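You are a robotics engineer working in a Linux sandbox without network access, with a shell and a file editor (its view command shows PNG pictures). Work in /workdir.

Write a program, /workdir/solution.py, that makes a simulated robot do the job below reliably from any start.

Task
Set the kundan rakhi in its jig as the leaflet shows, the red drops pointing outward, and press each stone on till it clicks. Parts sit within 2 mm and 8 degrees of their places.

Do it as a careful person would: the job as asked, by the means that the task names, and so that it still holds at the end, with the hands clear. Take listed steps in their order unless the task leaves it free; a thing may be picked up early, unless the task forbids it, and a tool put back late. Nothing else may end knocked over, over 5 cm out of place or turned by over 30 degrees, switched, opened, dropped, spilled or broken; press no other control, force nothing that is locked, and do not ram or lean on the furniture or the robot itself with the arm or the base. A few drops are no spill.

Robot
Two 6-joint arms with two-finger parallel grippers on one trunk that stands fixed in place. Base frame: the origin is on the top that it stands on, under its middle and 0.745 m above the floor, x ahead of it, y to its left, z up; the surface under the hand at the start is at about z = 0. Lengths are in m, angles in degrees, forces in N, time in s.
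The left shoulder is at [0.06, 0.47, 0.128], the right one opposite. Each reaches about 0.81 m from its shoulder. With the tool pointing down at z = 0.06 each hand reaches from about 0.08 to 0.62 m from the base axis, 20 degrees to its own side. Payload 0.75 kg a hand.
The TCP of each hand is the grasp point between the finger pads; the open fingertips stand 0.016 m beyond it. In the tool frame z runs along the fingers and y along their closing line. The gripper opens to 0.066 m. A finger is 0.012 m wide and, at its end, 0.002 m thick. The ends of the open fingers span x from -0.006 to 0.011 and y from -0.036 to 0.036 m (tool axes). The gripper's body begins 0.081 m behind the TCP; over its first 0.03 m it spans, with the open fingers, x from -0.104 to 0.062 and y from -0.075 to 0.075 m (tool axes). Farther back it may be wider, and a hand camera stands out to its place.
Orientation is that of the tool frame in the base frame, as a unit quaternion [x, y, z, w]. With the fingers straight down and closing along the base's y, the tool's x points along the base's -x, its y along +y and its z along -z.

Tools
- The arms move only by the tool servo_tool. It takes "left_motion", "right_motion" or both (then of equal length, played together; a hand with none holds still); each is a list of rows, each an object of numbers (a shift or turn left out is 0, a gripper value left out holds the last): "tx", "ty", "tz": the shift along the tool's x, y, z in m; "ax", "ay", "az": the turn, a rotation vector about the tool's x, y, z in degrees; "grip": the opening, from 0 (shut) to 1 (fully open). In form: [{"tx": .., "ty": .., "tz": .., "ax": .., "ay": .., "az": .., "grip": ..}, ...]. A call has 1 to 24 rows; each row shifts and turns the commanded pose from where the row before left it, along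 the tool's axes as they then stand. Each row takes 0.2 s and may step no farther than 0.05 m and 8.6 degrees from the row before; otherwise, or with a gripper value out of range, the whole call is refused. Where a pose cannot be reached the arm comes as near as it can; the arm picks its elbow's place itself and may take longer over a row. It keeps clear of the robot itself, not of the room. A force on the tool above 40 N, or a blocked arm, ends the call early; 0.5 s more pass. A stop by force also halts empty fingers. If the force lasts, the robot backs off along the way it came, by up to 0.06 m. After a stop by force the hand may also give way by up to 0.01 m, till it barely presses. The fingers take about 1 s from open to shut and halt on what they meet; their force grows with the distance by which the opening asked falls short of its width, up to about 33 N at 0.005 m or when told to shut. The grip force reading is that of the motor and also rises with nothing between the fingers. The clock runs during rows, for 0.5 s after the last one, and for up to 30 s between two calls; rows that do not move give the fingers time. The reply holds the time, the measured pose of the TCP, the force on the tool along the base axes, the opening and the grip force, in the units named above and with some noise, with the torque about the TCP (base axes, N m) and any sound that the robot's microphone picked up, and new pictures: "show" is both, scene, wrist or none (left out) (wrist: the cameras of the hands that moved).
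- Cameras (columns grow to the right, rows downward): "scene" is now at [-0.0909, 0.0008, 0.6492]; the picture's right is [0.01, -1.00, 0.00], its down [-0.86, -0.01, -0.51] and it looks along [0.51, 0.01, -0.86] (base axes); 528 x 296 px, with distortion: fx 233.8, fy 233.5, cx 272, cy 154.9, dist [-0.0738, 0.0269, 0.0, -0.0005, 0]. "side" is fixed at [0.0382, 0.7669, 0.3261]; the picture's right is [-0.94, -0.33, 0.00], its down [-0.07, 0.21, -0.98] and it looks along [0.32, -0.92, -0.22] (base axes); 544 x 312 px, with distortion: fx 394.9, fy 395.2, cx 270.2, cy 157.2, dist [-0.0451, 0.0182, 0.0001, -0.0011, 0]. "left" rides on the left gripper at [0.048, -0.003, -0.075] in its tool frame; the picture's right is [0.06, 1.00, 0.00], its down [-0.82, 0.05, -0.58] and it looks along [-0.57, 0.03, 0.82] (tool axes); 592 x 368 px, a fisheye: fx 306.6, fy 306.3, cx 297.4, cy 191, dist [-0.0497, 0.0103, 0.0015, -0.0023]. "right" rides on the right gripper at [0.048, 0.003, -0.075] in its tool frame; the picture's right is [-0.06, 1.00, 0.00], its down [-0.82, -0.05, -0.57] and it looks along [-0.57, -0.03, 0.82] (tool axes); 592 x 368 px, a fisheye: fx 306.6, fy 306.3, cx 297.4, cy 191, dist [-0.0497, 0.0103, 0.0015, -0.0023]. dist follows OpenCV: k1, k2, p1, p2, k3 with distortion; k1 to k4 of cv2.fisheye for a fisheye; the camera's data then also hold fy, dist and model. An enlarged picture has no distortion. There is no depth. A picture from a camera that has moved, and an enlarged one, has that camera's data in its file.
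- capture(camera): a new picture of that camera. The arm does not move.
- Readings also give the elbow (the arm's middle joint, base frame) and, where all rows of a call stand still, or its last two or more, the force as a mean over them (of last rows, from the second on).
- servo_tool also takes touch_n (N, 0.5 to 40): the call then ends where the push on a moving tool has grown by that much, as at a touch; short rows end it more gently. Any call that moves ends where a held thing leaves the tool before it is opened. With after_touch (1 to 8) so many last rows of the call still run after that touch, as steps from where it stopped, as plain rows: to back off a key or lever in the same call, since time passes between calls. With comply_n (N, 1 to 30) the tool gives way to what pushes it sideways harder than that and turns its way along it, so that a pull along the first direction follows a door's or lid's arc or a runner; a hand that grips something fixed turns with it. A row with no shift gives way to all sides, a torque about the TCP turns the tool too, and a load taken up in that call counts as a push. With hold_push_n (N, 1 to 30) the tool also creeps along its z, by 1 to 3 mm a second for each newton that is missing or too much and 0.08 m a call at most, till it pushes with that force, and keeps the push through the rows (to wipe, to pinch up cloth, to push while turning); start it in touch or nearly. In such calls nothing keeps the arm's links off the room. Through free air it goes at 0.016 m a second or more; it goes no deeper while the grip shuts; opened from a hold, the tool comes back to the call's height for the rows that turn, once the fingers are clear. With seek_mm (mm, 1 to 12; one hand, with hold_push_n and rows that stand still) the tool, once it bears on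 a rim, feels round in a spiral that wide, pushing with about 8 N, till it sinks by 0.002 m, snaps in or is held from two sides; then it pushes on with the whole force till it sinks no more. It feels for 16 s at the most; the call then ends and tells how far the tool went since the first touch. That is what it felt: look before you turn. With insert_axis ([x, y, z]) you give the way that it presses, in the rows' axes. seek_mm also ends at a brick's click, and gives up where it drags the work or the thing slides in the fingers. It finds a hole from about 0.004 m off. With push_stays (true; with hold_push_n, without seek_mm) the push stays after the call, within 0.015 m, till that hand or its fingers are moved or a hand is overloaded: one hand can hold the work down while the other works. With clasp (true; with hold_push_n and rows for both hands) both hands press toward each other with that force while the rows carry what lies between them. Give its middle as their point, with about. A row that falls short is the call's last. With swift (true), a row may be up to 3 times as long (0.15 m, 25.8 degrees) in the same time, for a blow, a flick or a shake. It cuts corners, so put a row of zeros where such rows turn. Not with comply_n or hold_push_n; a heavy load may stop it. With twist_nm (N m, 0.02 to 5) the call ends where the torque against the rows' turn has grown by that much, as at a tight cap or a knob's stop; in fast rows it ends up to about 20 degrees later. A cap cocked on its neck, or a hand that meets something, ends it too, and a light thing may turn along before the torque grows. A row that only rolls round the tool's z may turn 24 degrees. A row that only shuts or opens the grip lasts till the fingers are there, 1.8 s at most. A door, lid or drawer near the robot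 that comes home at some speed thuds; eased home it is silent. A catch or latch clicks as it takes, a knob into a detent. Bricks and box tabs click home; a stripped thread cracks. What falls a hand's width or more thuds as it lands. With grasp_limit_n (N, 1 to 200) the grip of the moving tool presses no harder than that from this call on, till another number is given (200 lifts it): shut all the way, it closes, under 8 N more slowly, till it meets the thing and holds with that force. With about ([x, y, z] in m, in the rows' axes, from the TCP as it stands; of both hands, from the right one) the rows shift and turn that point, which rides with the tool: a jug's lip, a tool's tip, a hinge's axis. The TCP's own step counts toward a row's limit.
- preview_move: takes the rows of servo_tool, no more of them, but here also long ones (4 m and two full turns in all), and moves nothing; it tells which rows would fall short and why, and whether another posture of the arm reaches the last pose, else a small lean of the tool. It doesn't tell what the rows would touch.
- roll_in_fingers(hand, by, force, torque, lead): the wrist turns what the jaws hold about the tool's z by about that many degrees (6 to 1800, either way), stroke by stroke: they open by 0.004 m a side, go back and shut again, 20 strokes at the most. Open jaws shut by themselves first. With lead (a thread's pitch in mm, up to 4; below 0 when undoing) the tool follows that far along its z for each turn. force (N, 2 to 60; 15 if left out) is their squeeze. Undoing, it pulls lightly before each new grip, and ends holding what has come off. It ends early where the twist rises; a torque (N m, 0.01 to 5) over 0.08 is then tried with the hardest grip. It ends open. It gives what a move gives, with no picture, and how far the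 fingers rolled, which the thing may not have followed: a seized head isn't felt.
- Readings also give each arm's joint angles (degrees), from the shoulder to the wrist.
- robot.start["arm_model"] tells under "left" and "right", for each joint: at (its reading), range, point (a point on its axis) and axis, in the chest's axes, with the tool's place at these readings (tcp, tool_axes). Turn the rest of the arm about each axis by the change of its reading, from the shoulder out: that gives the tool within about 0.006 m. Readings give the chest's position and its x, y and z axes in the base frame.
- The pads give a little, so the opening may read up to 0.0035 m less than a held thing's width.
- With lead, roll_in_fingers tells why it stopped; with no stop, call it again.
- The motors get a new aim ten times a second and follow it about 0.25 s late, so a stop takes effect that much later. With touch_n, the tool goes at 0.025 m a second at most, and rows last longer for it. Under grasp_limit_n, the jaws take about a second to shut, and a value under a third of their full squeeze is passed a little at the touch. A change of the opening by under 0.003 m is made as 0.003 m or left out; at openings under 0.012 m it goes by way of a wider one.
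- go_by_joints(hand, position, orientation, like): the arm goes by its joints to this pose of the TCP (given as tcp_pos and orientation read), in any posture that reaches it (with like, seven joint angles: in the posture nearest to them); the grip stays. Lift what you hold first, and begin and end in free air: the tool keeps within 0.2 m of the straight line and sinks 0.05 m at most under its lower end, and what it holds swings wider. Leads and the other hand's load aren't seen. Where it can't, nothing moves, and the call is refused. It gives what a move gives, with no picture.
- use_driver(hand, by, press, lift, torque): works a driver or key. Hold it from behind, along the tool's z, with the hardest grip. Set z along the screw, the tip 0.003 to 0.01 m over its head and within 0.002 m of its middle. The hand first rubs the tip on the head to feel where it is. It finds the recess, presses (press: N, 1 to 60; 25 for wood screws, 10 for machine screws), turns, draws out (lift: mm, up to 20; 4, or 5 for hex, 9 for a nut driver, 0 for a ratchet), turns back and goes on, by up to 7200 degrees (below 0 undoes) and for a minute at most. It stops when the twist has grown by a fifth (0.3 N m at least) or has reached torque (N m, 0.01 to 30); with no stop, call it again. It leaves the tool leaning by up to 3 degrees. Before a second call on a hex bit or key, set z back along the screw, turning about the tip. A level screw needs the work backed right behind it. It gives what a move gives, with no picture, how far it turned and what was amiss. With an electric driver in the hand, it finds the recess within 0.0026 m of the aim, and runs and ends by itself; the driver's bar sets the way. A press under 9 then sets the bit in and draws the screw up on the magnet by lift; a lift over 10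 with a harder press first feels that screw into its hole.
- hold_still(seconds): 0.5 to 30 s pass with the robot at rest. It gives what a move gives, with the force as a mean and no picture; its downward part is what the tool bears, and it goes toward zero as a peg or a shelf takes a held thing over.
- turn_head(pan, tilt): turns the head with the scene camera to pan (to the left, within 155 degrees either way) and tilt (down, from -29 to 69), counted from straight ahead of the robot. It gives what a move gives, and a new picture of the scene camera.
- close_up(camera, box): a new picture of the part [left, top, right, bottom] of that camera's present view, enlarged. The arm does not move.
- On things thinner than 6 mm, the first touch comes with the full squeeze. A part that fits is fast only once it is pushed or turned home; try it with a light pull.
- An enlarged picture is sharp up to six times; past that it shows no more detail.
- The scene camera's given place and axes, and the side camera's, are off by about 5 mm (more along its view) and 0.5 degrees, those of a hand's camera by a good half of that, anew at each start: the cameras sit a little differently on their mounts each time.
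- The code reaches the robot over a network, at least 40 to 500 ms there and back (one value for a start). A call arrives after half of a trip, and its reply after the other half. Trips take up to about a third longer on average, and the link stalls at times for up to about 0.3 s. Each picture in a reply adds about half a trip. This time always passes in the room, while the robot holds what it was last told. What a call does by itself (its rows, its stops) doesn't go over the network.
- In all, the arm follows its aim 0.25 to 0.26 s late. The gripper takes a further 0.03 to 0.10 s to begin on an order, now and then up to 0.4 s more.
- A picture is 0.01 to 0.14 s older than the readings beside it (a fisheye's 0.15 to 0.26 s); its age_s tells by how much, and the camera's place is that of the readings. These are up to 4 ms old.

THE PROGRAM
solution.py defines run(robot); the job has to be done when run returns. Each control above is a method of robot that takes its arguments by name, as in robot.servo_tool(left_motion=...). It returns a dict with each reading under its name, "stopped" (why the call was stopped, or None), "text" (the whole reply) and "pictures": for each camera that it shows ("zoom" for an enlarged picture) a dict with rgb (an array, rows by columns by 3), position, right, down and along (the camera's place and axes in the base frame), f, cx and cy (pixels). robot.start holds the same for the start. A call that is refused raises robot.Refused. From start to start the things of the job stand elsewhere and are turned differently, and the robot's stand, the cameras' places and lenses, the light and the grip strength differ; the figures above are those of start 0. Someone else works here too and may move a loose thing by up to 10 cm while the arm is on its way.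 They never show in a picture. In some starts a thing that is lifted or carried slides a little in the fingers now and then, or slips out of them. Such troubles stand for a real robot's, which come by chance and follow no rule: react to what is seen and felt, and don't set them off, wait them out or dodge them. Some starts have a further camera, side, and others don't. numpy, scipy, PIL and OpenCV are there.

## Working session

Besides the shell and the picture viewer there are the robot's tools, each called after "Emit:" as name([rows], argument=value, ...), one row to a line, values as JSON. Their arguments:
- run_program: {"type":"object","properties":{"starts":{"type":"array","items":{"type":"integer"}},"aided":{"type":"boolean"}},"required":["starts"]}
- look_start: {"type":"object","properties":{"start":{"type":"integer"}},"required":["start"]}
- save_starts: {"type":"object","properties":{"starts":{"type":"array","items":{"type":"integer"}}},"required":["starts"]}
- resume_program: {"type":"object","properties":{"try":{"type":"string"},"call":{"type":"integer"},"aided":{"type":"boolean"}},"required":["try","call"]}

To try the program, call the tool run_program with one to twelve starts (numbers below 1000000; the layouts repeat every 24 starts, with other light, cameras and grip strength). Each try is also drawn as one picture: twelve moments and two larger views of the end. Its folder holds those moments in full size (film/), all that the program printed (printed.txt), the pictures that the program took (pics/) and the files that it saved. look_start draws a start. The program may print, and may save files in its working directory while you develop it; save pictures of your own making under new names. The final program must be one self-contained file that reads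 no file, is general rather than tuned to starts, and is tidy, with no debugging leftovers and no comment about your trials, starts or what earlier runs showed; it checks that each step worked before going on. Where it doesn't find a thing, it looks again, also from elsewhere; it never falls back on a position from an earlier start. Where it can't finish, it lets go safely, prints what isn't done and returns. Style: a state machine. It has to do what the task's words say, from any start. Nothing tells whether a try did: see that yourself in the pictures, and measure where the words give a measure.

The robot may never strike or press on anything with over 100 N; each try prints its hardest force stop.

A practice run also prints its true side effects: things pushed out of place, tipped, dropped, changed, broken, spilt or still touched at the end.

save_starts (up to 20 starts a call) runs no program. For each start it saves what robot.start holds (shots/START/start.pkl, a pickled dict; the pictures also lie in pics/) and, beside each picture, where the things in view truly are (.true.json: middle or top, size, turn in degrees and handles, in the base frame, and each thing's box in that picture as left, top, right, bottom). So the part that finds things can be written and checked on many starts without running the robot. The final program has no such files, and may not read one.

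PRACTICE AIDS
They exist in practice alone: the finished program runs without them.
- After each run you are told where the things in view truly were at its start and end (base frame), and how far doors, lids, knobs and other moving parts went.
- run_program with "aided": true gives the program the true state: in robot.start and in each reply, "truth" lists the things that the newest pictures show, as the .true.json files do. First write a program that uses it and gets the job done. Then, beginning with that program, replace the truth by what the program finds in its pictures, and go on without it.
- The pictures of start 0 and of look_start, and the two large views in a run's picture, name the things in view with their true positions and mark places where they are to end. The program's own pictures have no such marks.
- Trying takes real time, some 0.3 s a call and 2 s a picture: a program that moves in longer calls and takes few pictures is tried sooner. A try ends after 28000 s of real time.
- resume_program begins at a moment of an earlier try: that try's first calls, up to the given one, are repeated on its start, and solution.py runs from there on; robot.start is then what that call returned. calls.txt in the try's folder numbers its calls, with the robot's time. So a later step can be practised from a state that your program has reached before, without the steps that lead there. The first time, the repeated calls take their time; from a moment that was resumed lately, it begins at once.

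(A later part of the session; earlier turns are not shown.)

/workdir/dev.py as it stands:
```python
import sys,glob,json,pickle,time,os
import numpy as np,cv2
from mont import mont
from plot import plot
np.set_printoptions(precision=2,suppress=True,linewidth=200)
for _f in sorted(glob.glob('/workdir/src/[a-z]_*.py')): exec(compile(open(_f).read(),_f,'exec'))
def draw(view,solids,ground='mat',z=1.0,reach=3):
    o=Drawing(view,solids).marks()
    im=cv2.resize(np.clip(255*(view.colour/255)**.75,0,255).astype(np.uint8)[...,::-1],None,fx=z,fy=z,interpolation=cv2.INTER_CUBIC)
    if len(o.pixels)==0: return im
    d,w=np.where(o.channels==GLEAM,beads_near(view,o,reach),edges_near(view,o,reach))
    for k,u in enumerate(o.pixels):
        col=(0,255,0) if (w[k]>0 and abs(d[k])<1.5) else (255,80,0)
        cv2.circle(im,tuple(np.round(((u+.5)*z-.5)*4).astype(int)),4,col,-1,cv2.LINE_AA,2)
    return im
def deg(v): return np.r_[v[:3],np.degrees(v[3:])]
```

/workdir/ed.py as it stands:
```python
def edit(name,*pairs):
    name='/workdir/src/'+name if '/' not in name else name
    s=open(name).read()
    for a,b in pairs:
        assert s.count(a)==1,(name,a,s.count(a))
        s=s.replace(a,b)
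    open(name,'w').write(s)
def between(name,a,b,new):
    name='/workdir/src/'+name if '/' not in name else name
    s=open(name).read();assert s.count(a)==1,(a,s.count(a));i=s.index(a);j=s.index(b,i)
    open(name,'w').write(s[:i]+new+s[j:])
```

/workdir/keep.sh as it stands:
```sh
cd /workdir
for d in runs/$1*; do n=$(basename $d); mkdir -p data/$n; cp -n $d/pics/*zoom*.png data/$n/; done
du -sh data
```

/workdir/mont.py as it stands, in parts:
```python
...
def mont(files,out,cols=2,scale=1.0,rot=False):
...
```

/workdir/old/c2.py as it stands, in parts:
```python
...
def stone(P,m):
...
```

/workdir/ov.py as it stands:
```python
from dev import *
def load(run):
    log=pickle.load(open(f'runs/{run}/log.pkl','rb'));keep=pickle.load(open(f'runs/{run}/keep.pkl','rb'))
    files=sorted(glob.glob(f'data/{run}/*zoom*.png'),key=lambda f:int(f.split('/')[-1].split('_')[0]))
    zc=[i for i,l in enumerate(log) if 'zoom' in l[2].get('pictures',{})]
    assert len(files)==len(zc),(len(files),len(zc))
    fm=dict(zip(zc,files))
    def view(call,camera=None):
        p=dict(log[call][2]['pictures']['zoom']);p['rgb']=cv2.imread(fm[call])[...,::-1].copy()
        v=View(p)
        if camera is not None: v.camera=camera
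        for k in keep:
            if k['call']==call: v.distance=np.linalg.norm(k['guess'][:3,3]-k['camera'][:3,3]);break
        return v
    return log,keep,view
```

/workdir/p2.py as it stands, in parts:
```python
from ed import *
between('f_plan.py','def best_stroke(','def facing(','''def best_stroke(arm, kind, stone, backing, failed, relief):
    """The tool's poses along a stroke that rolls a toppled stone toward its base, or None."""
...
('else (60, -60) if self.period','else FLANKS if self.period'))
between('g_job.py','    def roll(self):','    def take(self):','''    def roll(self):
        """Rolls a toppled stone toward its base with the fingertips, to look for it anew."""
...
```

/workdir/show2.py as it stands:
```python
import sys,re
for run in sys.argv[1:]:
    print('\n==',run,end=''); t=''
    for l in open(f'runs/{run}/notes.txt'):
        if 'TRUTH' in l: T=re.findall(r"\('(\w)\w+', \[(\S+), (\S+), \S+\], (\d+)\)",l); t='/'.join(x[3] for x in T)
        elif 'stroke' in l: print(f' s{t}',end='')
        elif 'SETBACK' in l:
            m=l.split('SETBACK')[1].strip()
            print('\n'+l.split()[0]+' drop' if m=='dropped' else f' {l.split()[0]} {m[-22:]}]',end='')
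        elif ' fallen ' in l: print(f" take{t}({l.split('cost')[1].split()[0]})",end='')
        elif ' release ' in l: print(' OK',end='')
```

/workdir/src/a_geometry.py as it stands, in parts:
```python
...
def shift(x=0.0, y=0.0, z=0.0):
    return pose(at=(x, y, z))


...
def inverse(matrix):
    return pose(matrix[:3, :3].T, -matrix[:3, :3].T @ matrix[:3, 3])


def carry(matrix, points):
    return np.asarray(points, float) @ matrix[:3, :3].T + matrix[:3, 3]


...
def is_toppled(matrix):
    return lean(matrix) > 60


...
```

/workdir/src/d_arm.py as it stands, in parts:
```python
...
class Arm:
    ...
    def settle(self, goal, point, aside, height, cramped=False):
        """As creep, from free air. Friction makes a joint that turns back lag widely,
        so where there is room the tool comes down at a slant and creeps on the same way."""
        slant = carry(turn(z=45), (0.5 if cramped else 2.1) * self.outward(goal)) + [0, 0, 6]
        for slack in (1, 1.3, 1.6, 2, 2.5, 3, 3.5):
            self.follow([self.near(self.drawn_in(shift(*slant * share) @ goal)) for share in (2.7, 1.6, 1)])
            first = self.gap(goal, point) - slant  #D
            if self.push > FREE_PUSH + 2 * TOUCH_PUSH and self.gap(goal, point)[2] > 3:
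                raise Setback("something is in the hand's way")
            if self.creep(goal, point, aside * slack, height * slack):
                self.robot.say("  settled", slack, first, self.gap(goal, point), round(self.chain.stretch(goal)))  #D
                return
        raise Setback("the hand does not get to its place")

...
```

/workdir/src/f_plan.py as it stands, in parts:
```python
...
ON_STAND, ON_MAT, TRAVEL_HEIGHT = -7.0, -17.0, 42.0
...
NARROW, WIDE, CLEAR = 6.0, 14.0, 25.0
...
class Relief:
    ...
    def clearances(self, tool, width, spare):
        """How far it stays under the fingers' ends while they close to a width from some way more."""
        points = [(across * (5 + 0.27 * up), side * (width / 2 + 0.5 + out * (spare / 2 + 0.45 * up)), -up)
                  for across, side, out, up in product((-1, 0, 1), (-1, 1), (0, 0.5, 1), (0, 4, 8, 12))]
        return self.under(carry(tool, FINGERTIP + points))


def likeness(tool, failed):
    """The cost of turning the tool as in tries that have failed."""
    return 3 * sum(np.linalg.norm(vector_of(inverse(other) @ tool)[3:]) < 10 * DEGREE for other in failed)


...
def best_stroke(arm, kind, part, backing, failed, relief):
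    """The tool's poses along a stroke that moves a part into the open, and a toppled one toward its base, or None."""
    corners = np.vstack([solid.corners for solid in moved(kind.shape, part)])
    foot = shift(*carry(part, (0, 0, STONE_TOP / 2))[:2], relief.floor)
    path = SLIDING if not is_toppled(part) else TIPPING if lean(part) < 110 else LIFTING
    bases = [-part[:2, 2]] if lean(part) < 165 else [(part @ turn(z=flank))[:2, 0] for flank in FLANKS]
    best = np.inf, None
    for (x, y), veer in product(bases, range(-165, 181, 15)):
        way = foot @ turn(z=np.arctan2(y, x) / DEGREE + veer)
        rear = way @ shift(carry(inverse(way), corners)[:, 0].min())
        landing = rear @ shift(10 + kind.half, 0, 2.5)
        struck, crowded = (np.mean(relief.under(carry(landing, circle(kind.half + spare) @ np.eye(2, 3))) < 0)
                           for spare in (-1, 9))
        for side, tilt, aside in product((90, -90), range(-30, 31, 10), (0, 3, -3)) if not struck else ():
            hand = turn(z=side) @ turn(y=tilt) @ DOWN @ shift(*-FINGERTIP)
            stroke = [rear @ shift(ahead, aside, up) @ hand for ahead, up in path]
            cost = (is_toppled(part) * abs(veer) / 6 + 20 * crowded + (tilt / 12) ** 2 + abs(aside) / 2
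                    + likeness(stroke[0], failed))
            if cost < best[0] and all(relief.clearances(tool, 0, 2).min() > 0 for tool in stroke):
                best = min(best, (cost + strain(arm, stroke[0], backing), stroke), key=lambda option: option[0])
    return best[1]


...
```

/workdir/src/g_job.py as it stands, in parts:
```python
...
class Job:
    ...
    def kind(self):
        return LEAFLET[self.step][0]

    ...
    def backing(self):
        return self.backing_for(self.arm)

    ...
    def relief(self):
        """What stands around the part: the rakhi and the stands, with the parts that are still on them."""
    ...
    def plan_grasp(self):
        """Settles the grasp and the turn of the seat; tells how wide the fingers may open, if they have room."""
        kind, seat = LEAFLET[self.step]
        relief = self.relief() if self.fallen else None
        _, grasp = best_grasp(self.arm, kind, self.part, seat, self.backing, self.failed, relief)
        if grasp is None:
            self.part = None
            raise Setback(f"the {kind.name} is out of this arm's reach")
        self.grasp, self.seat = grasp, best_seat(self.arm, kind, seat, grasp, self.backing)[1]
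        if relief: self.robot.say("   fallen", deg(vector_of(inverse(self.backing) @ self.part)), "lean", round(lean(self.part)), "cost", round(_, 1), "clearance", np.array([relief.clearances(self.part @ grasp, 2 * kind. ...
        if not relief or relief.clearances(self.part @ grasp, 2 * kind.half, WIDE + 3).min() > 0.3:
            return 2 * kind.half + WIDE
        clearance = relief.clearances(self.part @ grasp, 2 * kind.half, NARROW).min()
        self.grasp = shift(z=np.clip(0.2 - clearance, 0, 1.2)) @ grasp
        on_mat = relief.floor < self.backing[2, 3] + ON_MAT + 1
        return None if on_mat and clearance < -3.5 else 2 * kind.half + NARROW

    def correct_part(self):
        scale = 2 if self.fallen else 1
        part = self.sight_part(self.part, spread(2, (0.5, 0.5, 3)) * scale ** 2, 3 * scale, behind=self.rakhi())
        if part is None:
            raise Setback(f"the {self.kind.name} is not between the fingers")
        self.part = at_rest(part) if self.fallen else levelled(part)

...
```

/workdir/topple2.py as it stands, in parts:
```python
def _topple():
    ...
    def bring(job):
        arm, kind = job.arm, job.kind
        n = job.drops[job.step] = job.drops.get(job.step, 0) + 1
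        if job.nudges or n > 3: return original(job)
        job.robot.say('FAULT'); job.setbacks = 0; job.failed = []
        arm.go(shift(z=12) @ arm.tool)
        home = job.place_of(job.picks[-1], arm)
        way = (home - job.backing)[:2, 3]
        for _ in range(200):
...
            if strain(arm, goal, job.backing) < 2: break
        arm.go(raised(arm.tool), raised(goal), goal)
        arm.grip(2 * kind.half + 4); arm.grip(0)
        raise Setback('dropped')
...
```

```bash
cd /workdir; sh keep.sh 047; python3 show2.py 047_start0 047_start1 047_start2 047_start9 | sed 's/g is in the hand.s way/WAY/g; s/s not get to its place/NOPLACE/g'; echo; n=$(grep -n 'SETBACK dropped' runs/047_start1/notes.txt | tail -1 | cut -d: -f1); tail -n +$((n-10)) runs/047_start1/notes.txt | cut -c1-170 | head -70
```

```text
3.4G	data

== 047_start0
[51 drop take0(6.6) [71 WAY] take0(6.3)
[95 drop take0(0.5)
[120 drop take0(29.7) s0 take0(3.9) OK
[218 drop s90 take0(2.5) OK
[287 drop take0(5.9)
[311 drop s90 s90 s145 s90 take0(5.9) [410 t get down to its stud] OK
[447 drop take0(0.3)
[473 drop s145 s90 take0(0.3) OK
[573 drop s90 s90 s180 s145 s144 s144 s145 s145 s180 s145 s90 take0(3.1) OK
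== 047_start1
[59 drop take0(31.7) s0 take0(3.0) OK
[145 drop take0(0.3)
[164 drop take0(0.3)
[191 drop take0(3.8) [203 WAY] take0(4.1) OK
[270 drop take0(1.1)
[299 drop take0(1.3)
[328 drop s145 s145 s90 take0(1.0) OK
[508 drop s180 s144 s145 s90 take0(0.0) OK
[664 drop take0(8.5) s0 take0(1.0) [701 ot seen in the fingers] [705 ot seen in the fingers] [709 ot seen in the fingers] [713 ot seen in the fingers] take0(0.9) [762 he backing is not seen] [767 he backing is not seen]
== 047_start2
[60 drop take0(12.8) [73 WAY] take0(15.1) s0 take0(1.2) OK
[188 drop [256 ot found along its way] [267 ne is not on its stand] take0(2.7)
[306 drop s180 s145 s90 take0(0.3) OK
[448 drop s180 s144 s178 s90 take0(5.7) OK
[563 drop take0(0.3)
[588 drop take0(0.3)
[639 drop s90 s145 s90 take0(3.6) OK
[742 drop s180 s90 s145 s145 s145 s144 s90 take0(4.2) OK
== 047_start9
[67 drop take0(49.1) s0 take0(21.6) s0 take0(36.6) s0 take0(0.4) OK
[175 drop s90 take0(0.5) OK
[253 drop s180 s90 take0(1.0) OK
[335 drop s90 take0(0.0) OK
[397 drop take0(5.4) s0 take0(0.0) OK
[647 1026s]    take/correct_part [-0.09 -0.22  0.59  0.25  0.24 -0.01] 0.78 261
[651 1031s]   settled 1 [-0.01 -0.56  0.4 ] [-0.3   0.25  0.05] 406
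[652 1031s]    take/correct_part [-0.04 -0.2   0.23  0.3   0.19  0.19] 0.82 269
[653 1033s]    width -1.2 sunk 1.9
[655 1035s]    take/correct_part [-0.22  0.56  0.02  0.27  0.21 -0.49] 0.78 261
[658 1039s]   settled 1 [ 0.87  1.56 -0.15] [-0.62 -0.36 -0.18] 405
[659 1039s]    take/correct_part [ 0.14  0.28 -0.46  0.22  0.17 -0.37] 0.79 258
[660 1041s]    width -1.0 sunk 0.0
[660 1041s] bring 12 green stone
[660 1041s] FAULT
[664 1049s] SETBACK dropped
[664 1049s] recover 12 green stone
[668 1055s] search 12 green stone
[672 1062s]    logged/search [ 0.57 -0.34 -9.05  0.31  0.34  7.16] 0.72 132
[673 1062s]    logged/search/find_part/is_loose/backing [ 0.02 -1.11  0.98  0.05  0.15  0.17] 0.82 323
[673 1062s] TRUTH [('roun', [0.316, -0.044, 0.014], 0)]
[673 1062s] take 12 green stone
[673 1062s]    fallen [ 13.01 -59.7  -16.93  -0.05  -0.15   2.47] lean 0 cost 8.5 clearance [-8.68 -4.54] tilt 16
[673 1062s] nudge 12 green stone
[675 1070s]    nudge/correct_part [-0.28  0.04  0.12 -0.24 -0.13  0.9 ] 0.8 208
[680 1076s]   settled 1 [-1.68  1.09  0.04] [ 0.42 -0.27 -0.41] 494
[681 1078s]    stroke [1.37 3.88 2.52] lean 0 tilt 10
[681 1078s] recover 12 green stone
[682 1079s] search 12 green stone
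[686 1088s]    logged/search [  0.12  -1.52 -10.43   1.3    2.14  10.91] 0.58 107
[687 1088s]    logged/search/find_part/is_loose/backing [ 0.04 -0.   -0.19  0.13  0.14 -0.06] 0.8 284
[687 1088s] TRUTH [('roun', [0.307, -0.048, 0.014], 0)]
[687 1088s] take 12 green stone
[687 1088s]    fallen [  3.68 -62.51 -17.1   -0.13  -0.13   6.28] lean 0 cost 1.0 clearance [2.55 2.55] tilt 8
[689 1095s]    take/correct_part [-0.25 -0.15  0.87 -0.12  0.1  -0.71] 0.71 193
[692 1099s]   settled 1 [ 0.31 -0.4  -1.1 ] [ 0.19  0.28 -0.08] 474
[693 1099s]    take/correct_part [-0.24 -0.26  0.21 -0.16 -0.12 -0.88] 0.72 192
[694 1101s]    width -1.0 sunk 1.3
[694 1101s] bring 12 green stone
[697 1108s]    bring/bring/held [ 1.85 -0.59 -0.5   0.93 -0.22  1.91] 0.11 27
[698 1108s]    bring/bring/held [-0.11  6.47  1.34 -2.5  -2.6   2.14] 0.39 64
[700 1110s]    bring/bring/held [ 0.48 -0.39 -1.1  -0.79 -0.27  2.08] 0.28 70
[701 1110s]    bring/bring/held [ 0.6   2.15 -3.61  1.88 -1.33  0.85] 0.31 54
[701 1110s] SETBACK the green stone is not seen in the fingers
[701 1110s] recover 12 green stone
[701 1110s] bring 12 green stone
[704 1114s]    bring/bring/held [ 0.35 -0.2  -1.15 -0.49 -0.62  2.6 ] 0.31 72
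[705 1114s]    bring/bring/held [ 0.62  4.46 -5.98  4.67 -1.41  0.6 ] 0.34 57
[705 1114s] SETBACK the green stone is not seen in the fingers
[705 1114s] recover 12 green stone
[705 1114s] bring 12 green stone
[708 1117s]    bring/bring/held [ 0.48 -0.17 -1.08 -0.65 -0.15  0.15] 0.27 64
[709 1117s]    bring/bring/held [ 0.63  5.85 -7.37  6.47 -1.5   0.94] 0.33 60
[709 1117s] SETBACK the green stone is not seen in the fingers
[709 1117s] recover 12 green stone
[709 1117s] bring 12 green stone
[712 1121s]    bring/bring/held [ 0.69 -0.3  -0.95 -0.51 -0.49  2.25] 0.29 66
[713 1121s]    bring/bring/held [ 0.63  5.32 -6.84  5.8  -1.52  0.89] 0.35 58
[713 1121s] SETBACK the green stone is not seen in the fingers
[713 1121s] recover 12 green stone
[713 1121s] put_down 12 green stone
[736 1149s]   settled 2 [-6.92  3.4  -1.46] [-4.97  3.29  1.17] 538
[739 1154s] take 12 green stone
[739 1154s]    fallen [ 74.88  -7.19 -14.58  -0.06  -0.19 -48.53] lean 0 cost 0.9 clearance [5.12 5.12] tilt 4
[741 1156s]    take/correct_part [ 4.17 -1.04 -1.92 -0.94  0.46  1.92] 0.63 164
[755 1173s]   settled 2 [4.53 0.9  5.  ] [ 0.77 -0.72 -0.18] 566
[756 1173s]    take/correct_part [-0.22  0.31 -0.5  -0.5   0.02 -0.84] 0.69 183
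[757 1175s]    width -1.0 sunk 1.3
[757 1175s] bring 12 green stone
[760 1180s]    bring/bring/held [-0.12 -0.06 -0.66 -1.22  1.8   1.81] 0.66 154
[761 1180s]    bring/bring/backing [-0.58  0.48 -0.85 -0.    0.05  0.78] 0.01 3
[762 1180s]    bring/bring/backing [-8.5   0.66 -2.88  0.02 -0.09 -3.86] 0.04 10
[762 1180s] SETBACK the backing is not seen
[762 1180s] recover 12 green stone
[762 1180s] bring 12 green stone
```

```bash
cd /workdir && cat > x21.py <<'E'
from ov import *
run=sys.argv[1]; log,keep,view=load(run); ims=[]
for c in map(int,sys.argv[2:]):
    v=view(c); im=cv2.resize(v.colour[...,::-1].astype(np.uint8),(310,310),interpolation=cv2.INTER_AREA); cv2.putText(im,str(c),(3,14),0,.5,(255,255,255),1); ims.append(im)
    print(c,[(t['centre'],t.get('tilt')) for t in log[c][2].get('truth') or [] if 'backing' in t['name']])
mont(ims,'/tmp/m.png',4)
E
python3 x21.py 047_start1 686 693 698 713 741 756 760 762
```

```text
686 [([0.298, 0.014, 0.034], 0)]
693 [([0.298, 0.014, 0.034], 0)]
698 [([0.283, 0.046, 0.044], 17)]
713 [([0.278, 0.058, 0.037], 13)]
741 [([0.34, 0.072, 0.031], 16)]
756 [([0.34, 0.075, 0.031], 15)]
760 [([0.34, 0.075, 0.031], 15)]
762 [([0.34, 0.075, 0.031], 15)]
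```

View /tmp/m.png

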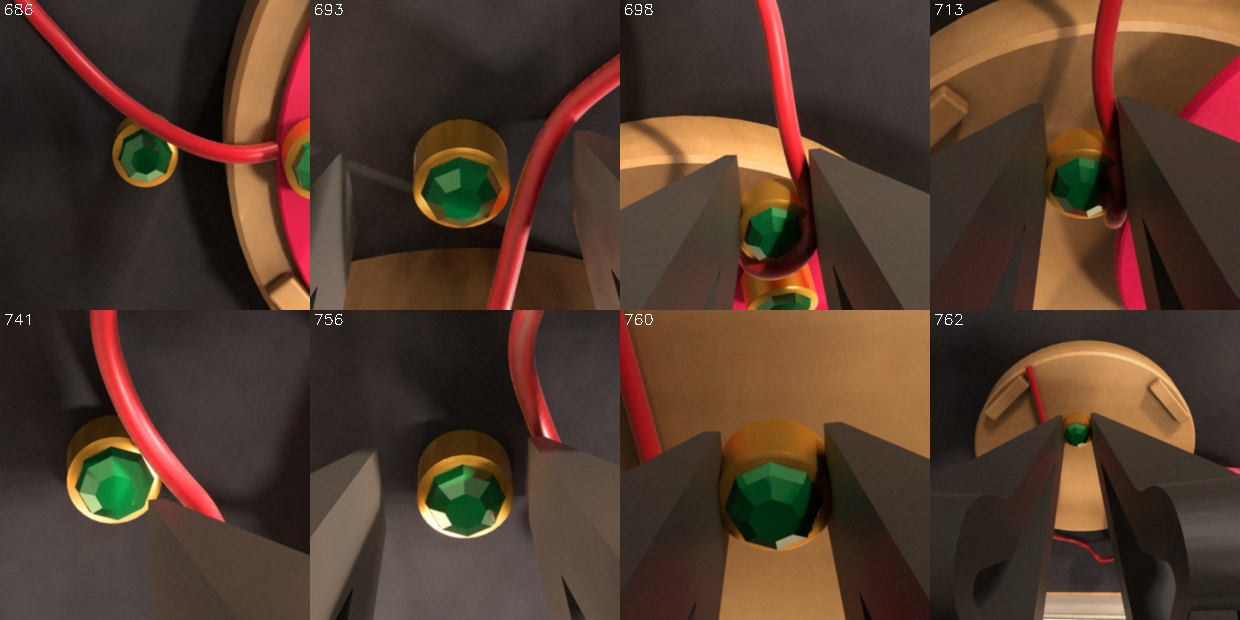

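```bash
cd /workdir && python3 - <<'E'
from ed import *
between('g_job.py',"        if not relief or relief.clearances","    def correct_part",
'''        if not relief:
            return 2 * kind.half + WIDE
        wide, narrow = (relief.clearances(self.part @ grasp, 2 * kind.half, spare).min()
                        for spare in (WIDE + 3, NARROW))
        on_mat = relief.floor < self.backing[2, 3] + ON_MAT + 1
        if on_mat and (narrow < -3.5 or kind.is_stone and depth_under_tie(self.part, self.backing) > 0):
            return None
        self.grasp = shift(z=np.clip(0.2 - narrow, 0, 1.2)) @ grasp
        return 2 * kind.half + (WIDE if wide > 0.3 else NARROW)

''')
edit('f_plan.py',
("def likeness(",'''def depth_under_tie(stone, backing):
    """How far a stone lies within the fan in which a tie hangs down from the jig, where a grip would catch the tie."""
    across, along = abs(carry(inverse(backing), stone[:3, 3])[:2])
    return max(min(90 - along, 14 + 0.4 * (along - 50) - across), 0)


def likeness('''),
("""            cost = (is_toppled(part) * abs(veer) / 6 + 20 * crowded + (tilt / 12) ** 2 + abs(aside) / 2
                    + likeness(stroke[0], failed))
""","""            cost = detour + (tilt / 12) ** 2 + abs(aside) / 2 + likeness(stroke[0], failed)
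"""),
("""        for side, tilt, aside in product(""","""        detour = is_toppled(part) * abs(veer) / 6 + 20 * crowded + depth_under_tie(landing, backing) / 2
        for side, tilt, aside in product("""))
s=open('topple2.py').read()
s=s.replace("at = job.backing[:2, 3] + way / np.hypot(*way) * job.rng.choice([job.rng.uniform(55, 66), np.hypot(*way) - job.rng.uniform(8, 14)])","at = job.backing[:2, 3] + [job.rng.uniform(-15, 15), -job.rng.uniform(57, 95)]").replace("n > 3","n > 2")
open('topple3.py','w').write(s)
E
sed -n '/^def best_stroke/,/^def facing/p' src/f_plan.py; python3 x16.py 047_start0 047_start1 047_start2 047_start9 | cut -c1-120 | grep -E ' 1[0-9][0-9]->'
```

```text
def best_stroke(arm, kind, part, backing, failed, relief):
    """The tool's poses along a stroke that moves a part into the open, and a toppled one toward its base, or None."""
    corners = np.vstack([solid.corners for solid in moved(kind.shape, part)])
    foot = shift(*carry(part, (0, 0, STONE_TOP / 2))[:2], relief.floor)
    path = SLIDING if not is_toppled(part) else TIPPING if lean(part) < 110 else LIFTING
    bases = [-part[:2, 2]] if lean(part) < 165 else [(part @ turn(z=flank))[:2, 0] for flank in FLANKS]
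    best = np.inf, None
    for (x, y), veer in product(bases, range(-165, 181, 15)):
        way = foot @ turn(z=np.arctan2(y, x) / DEGREE + veer)
        rear = way @ shift(carry(inverse(way), corners)[:, 0].min())
        landing = rear @ shift(10 + kind.half, 0, 2.5)
        struck, crowded = (np.mean(relief.under(carry(landing, circle(kind.half + spare) @ np.eye(2, 3))) < 0)
                           for spare in (-1, 9))
        detour = is_toppled(part) * abs(veer) / 6 + 20 * crowded + depth_under_tie(landing, backing) / 2
        for side, tilt, aside in product((90, -90), range(-30, 31, 10), (0, 3, -3)) if not struck else ():
            hand = turn(z=side) @ turn(y=tilt) @ DOWN @ shift(*-FINGERTIP)
            stroke = [rear @ shift(ahead, aside, up) @ hand for ahead, up in path]
            cost = detour + (tilt / 12) ** 2 + abs(aside) / 2 + likeness(stroke[0], failed)
            if cost < best[0] and all(relief.clearances(tool, 0, 2).min() > 0 for tool in stroke):
                best = min(best, (cost + strain(arm, stroke[0], backing), stroke), key=lambda option: option[0])
    return best[1]


def facing(arm, point, rotation, distance, clear=8):
0 365 gre 145-> 90 sup 0.95 0.97 z.d -0.6 floor -16.1 [-6.  -0.7  1.6] [ 8.9 -1.1  8.7] moved 8 -6
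0 488 gre 145-> 90 sup 0.95 0.97 z.d -0.6 floor -16.3 [-4.7  0.5  1.6] [10.1  0.1  8.7] moved 9 14
0 612 gre 180->145 sup 0.96 0.96 z.d -0.0 floor -15.1 [-6.2 -2.7  0.5] [10.4 -3.   7.1] moved 10 0
0 624 gre 145->144 sup 0.95 0.96 z.d -0.6 floor -15.4 [-5.5  0.5  0.6] [10.   0.7  7.2] moved 9 0
0 643 gre 144->144 sup 0.94 0.96 z.d -0.6 floor -15.2 [-6.2 -1.   1.3] [ 9.5 -0.1  7.4] moved 9 -0
0 659 gre 144->145 sup 0.95 0.93 z.d -0.6 floor -15.2 [-6.5 -1.3  1. ] [ 9.7 -0.9  8.8] moved 2 1
0 671 gre 145->145 sup 0.95 0.97 z.d -0.6 floor -15.7 [-5.6  1.   0.9] [8.8 0.4 5.6] moved 11 2
0 685 gre 145->180 sup 0.97 0.98 z.d -0.6 floor -15.3 [-5.6  1.4  1. ] [9.9 2.3 6.3] moved 13 0
0 698 gre 180->145 sup 0.95 0.94 z.d -0.0 floor -15.1 [-5.4  0.1  0.4] [ 9.8 -0.9  5.7] moved 10 -1
0 711 gre 145-> 90 sup 0.96 0.96 z.d -0.6 floor -15.3 [-6.   1.1  0.3] [9.  0.9 6.8] moved 10 0
1 379 gre 145->145 sup 0.98 0.95 z.d -0.6 floor -16.4 [-5.8  0.4  1.9] [8.4 0.5 8.3] moved 6 -0
1 424 gre 145-> 90 sup 0.98 0.97 z.d -0.6 floor -16.6 [-6.  -0.   1.5] [ 7.6 -0.2  9.3] moved 7 2
1 524 gre 180->144 sup 0.97 0.97 z.d +0.0 floor -16.8 [-5.8  0.1  2. ] [ 9.1 -0.5  8.3] moved 9 -1
1 540 gre 144->145 sup 0.99 0.99 z.d -0.6 floor -17.0 [-6.4  0.2  1.6] [ 8.9 -0.4  9.2] moved 9 -4
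1 576 gre 145-> 90 sup 0.98 0.97 z.d -0.6 floor -16.8 [-6.3 -0.9  2.9] [10.4 -2.5  9.6] moved 11 1
2 322 gre 180->145 sup 0.85 0.95 z.d -0.0 floor -16.5 [-4.3 -0.4  1.8] [14.  -0.9  9.2] moved 13 0
2 335 gre 145-> 90 sup 0.96 0.87 z.d -0.6 floor -20.5 [-4.8 -0.8  5.5] [12.9 -0.4 13.8] moved 9 3
2 464 gre 180->144 sup 0.98 0.97 z.d +0.0 floor -16.5 [-5.5 -0.1  1. ] [10.3 -1.   9.1] moved 9 -1
2 477 gre 144->178 sup 0.94 0.96 z.d -0.6 floor -16.7 [-6.9 -0.5  1.7] [ 8.6 -1.1  8.1] moved 3 -0
2 491 gre 178-> 90 sup 0.97 0.89 z.d -0.0 floor -16.1 [-5.1  0.8  0.4] [8.9 1.2 9.1] moved 7 7
2 666 gre 145-> 90 sup 0.97 0.97 z.d -0.6 floor -17.2 [-6.7 -0.6  2.2] [9.6 1.4 9.3] moved 9 -1
2 758 gre 180-> 90 sup 0.97 0.98 z.d +0.0 floor -17.8 [-6.4  0.6  3.3] [11.2  1.8 11. ] moved 9 -2
2 783 gre 145->145 sup 0.93 0.97 z.d -0.6 floor -17.2 [-6.4 -0.1  1.9] [ 9.4 -0.  10.2] moved 7 -1
2 796 gre 145->145 sup 0.93 0.96 z.d -0.6 floor -17.1 [-5.8  0.5  1.8] [ 9.4 -0.2  7. ] moved 8 0
2 809 gre 145->144 sup 0.92 0.97 z.d -0.6 floor -17.1 [-5.3 -0.1  1.9] [10.4 -0.  11.6] moved 8 -3
2 824 gre 144-> 90 sup 0.93 0.97 z.d -0.6 floor -18.1 [-5.7 -1.   2.3] [12.3 -3.2 10.7] moved 9 0
9 268 gre 180-> 90 sup 0.97 0.92 z.d +0.0 floor -16.7 [-5.  -0.9  1.9] [ 8.9 -0.5  7. ] moved 8 2
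```

```bash
cd /workdir && ls && wc -l src/*.py && diff -r old/src_047 src | head -80 && cat topple3.py && cat build.sh
```

```text
__pycache__
an10.py
an11.py
an12.py
an13.py
an14.py
an15.py
an16.py
an17.py
an18.py
an19.py
an20.py
an21.py
an22.py
an23.py
an24.py
an25.py
an6.py
an7.py
an8.py
an9.py
b2.py
build.sh
bundle.pkl
bundle.py
collect.py
data
dev.py
ed.py
exp1.py
exp2.py
f2.py
faults.py
flip.py
flip2.py
keep.sh
lost.py
mont.py
old
ov.py
p1.py
p2.py
pics
plot.py
rec.py
runs
s1.py
s2.py
s3.py
shots
show.py
show2.py
solution.py
src
start0
t1.py
t10.py
t11.py
t12.py
t13.py
t14.py
t15.py
t16.py
t17.pkl
t17.py
t18.out
t18.py
t19.py
t2.py
t20.py
t3.py
t4.py
t5.py
t6.py
t7.py
t8.py
t9.py
topple.py
topple2.py
topple3.py
v1.py
v2.py
v3.py
v4.py
v5.py
x1.py
x10.py
x11.py
x12.py
x13.py
x14.py
x15.py
x16.py
x17.py
x18.py
x19.py
x2.py
x20.py
x21.py
x3.py
x4.py
x5.py
x6.py
x7.py
x8.py
x9.py
   90 src/a_geometry.py
  184 src/b_shapes.py
  355 src/c_vision.py
  284 src/d_arm.py
   73 src/e_survey.py
  161 src/f_plan.py
  586 src/g_job.py
 1733 total
diff -r old/src_047/f_plan.py src/f_plan.py
73a74,79
> def depth_under_tie(stone, backing):
>     """How far a stone lies within the fan in which a tie hangs down from the jig, where a grip would catch the tie."""
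>     across, along = abs(carry(inverse(backing), stone[:3, 3])[:2])
>     return max(min(90 - along, 14 + 0.4 * (along - 50) - across), 0)
> 
> 
108a115
>         detour = is_toppled(part) * abs(veer) / 6 + 20 * crowded + depth_under_tie(landing, backing) / 2
112,113c119
<             cost = (is_toppled(part) * abs(veer) / 6 + 20 * crowded + (tilt / 12) ** 2 + abs(aside) / 2
<                     + likeness(stroke[0], failed))
---
>             cost = detour + (tilt / 12) ** 2 + abs(aside) / 2 + likeness(stroke[0], failed)
diff -r old/src_047/g_job.py src/g_job.py
403c403
<         if not relief or relief.clearances(self.part @ grasp, 2 * kind.half, WIDE + 3).min() > 0.3:
---
>         if not relief:
405,406c405,406
<         clearance = relief.clearances(self.part @ grasp, 2 * kind.half, NARROW).min()
<         self.grasp = shift(z=np.clip(0.2 - clearance, 0, 1.2)) @ grasp
---
>         wide, narrow = (relief.clearances(self.part @ grasp, 2 * kind.half, spare).min()
>                         for spare in (WIDE + 3, NARROW))
408c408,411
<         return None if on_mat and clearance < -3.5 else 2 * kind.half + NARROW
---
>         if on_mat and (narrow < -3.5 or kind.is_stone and depth_under_tie(self.part, self.backing) > 0):
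>             return None
>         self.grasp = shift(z=np.clip(0.2 - narrow, 0, 1.2)) @ grasp
>         return 2 * kind.half + (WIDE if wide > 0.3 else NARROW)


def _topple():
    original, init, search = Job.bring, Job.__init__, Job.search
    def __init__(job, robot):
        init(job, robot); job.begin(8); job.rng = np.random.default_rng(int(abs(sum(robot.start['left_tcp_pos'])) * 1e4)); job.drops = {}
    def built(job): return [solid for kind, seat in LEAFLET[8:job.step] for solid in moved(kind.shape, seat)]
    def bring(job):
        arm, kind = job.arm, job.kind
        n = job.drops[job.step] = job.drops.get(job.step, 0) + 1
        if job.nudges or n > 2: return original(job)
        job.robot.say('FAULT'); job.setbacks = 0; job.failed = []
        arm.go(shift(z=12) @ arm.tool)
        home = job.place_of(job.picks[-1], arm)
        way = (home - job.backing)[:2, 3]
        for _ in range(200):
            at = job.backing[:2, 3] + [job.rng.uniform(-15, 15), -job.rng.uniform(57, 95)]
            goal = shift(*at, FELT_HEIGHT + job.rng.uniform(10, 25)) @ turn(z=job.rng.uniform(-180, 180)) @ turn(y=job.rng.choice([-1, 1]) * job.rng.uniform(0, 12)) @ DOWN @ shift(*-FINGERTIP)
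            if strain(arm, goal, job.backing) < 2: break
        arm.go(raised(arm.tool), raised(goal), goal)
        arm.grip(2 * kind.half + 4); arm.grip(0)
        raise Setback('dropped')
    def logged(job):
        n = len(job.robot.log)
        try: return search(job)
        finally:
            for l in job.robot.log[n:]:
                if l[0] == 'close_up':
                    job.robot.say('TRUTH', [(t['name'][:4], t['centre'], t.get('tilt', 0)) for t in l[2].get('truth') or [] if 'stone' in t['name'] and (t['centre'][2] < 0.021 or t.get('tilt', 0) > 5)]); break
    begin = Job.begin
    def limited(job, step):
        begin(job, step)
        if len(job.robot.log) > 750: raise Done()
    def no_survey(job):
        if job.nudges: raise Done()
        return survey(job)
    survey = Job.survey; no_survey.__name__ = 'survey'
    Job.begin, Job.survey = limited, no_survey
    Job.bring, Job.__init__, Job.built, Job.search, Job.review = bring, __init__, built, logged, Job.finish
    logged.__name__ = 'search'
_topple()
cd /workdir
if [ "$1" = final ]; then cat src/[a-z]_*.py | grep -v '#D$' > solution.py
elif [ "$1" = faults ]; then cat src/[a-z]_*.py rec.py faults.py > solution.py
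else cat src/[a-z]_*.py rec.py > solution.py; fi
python3 -m py_compile solution.py && wc -l solution.py
```

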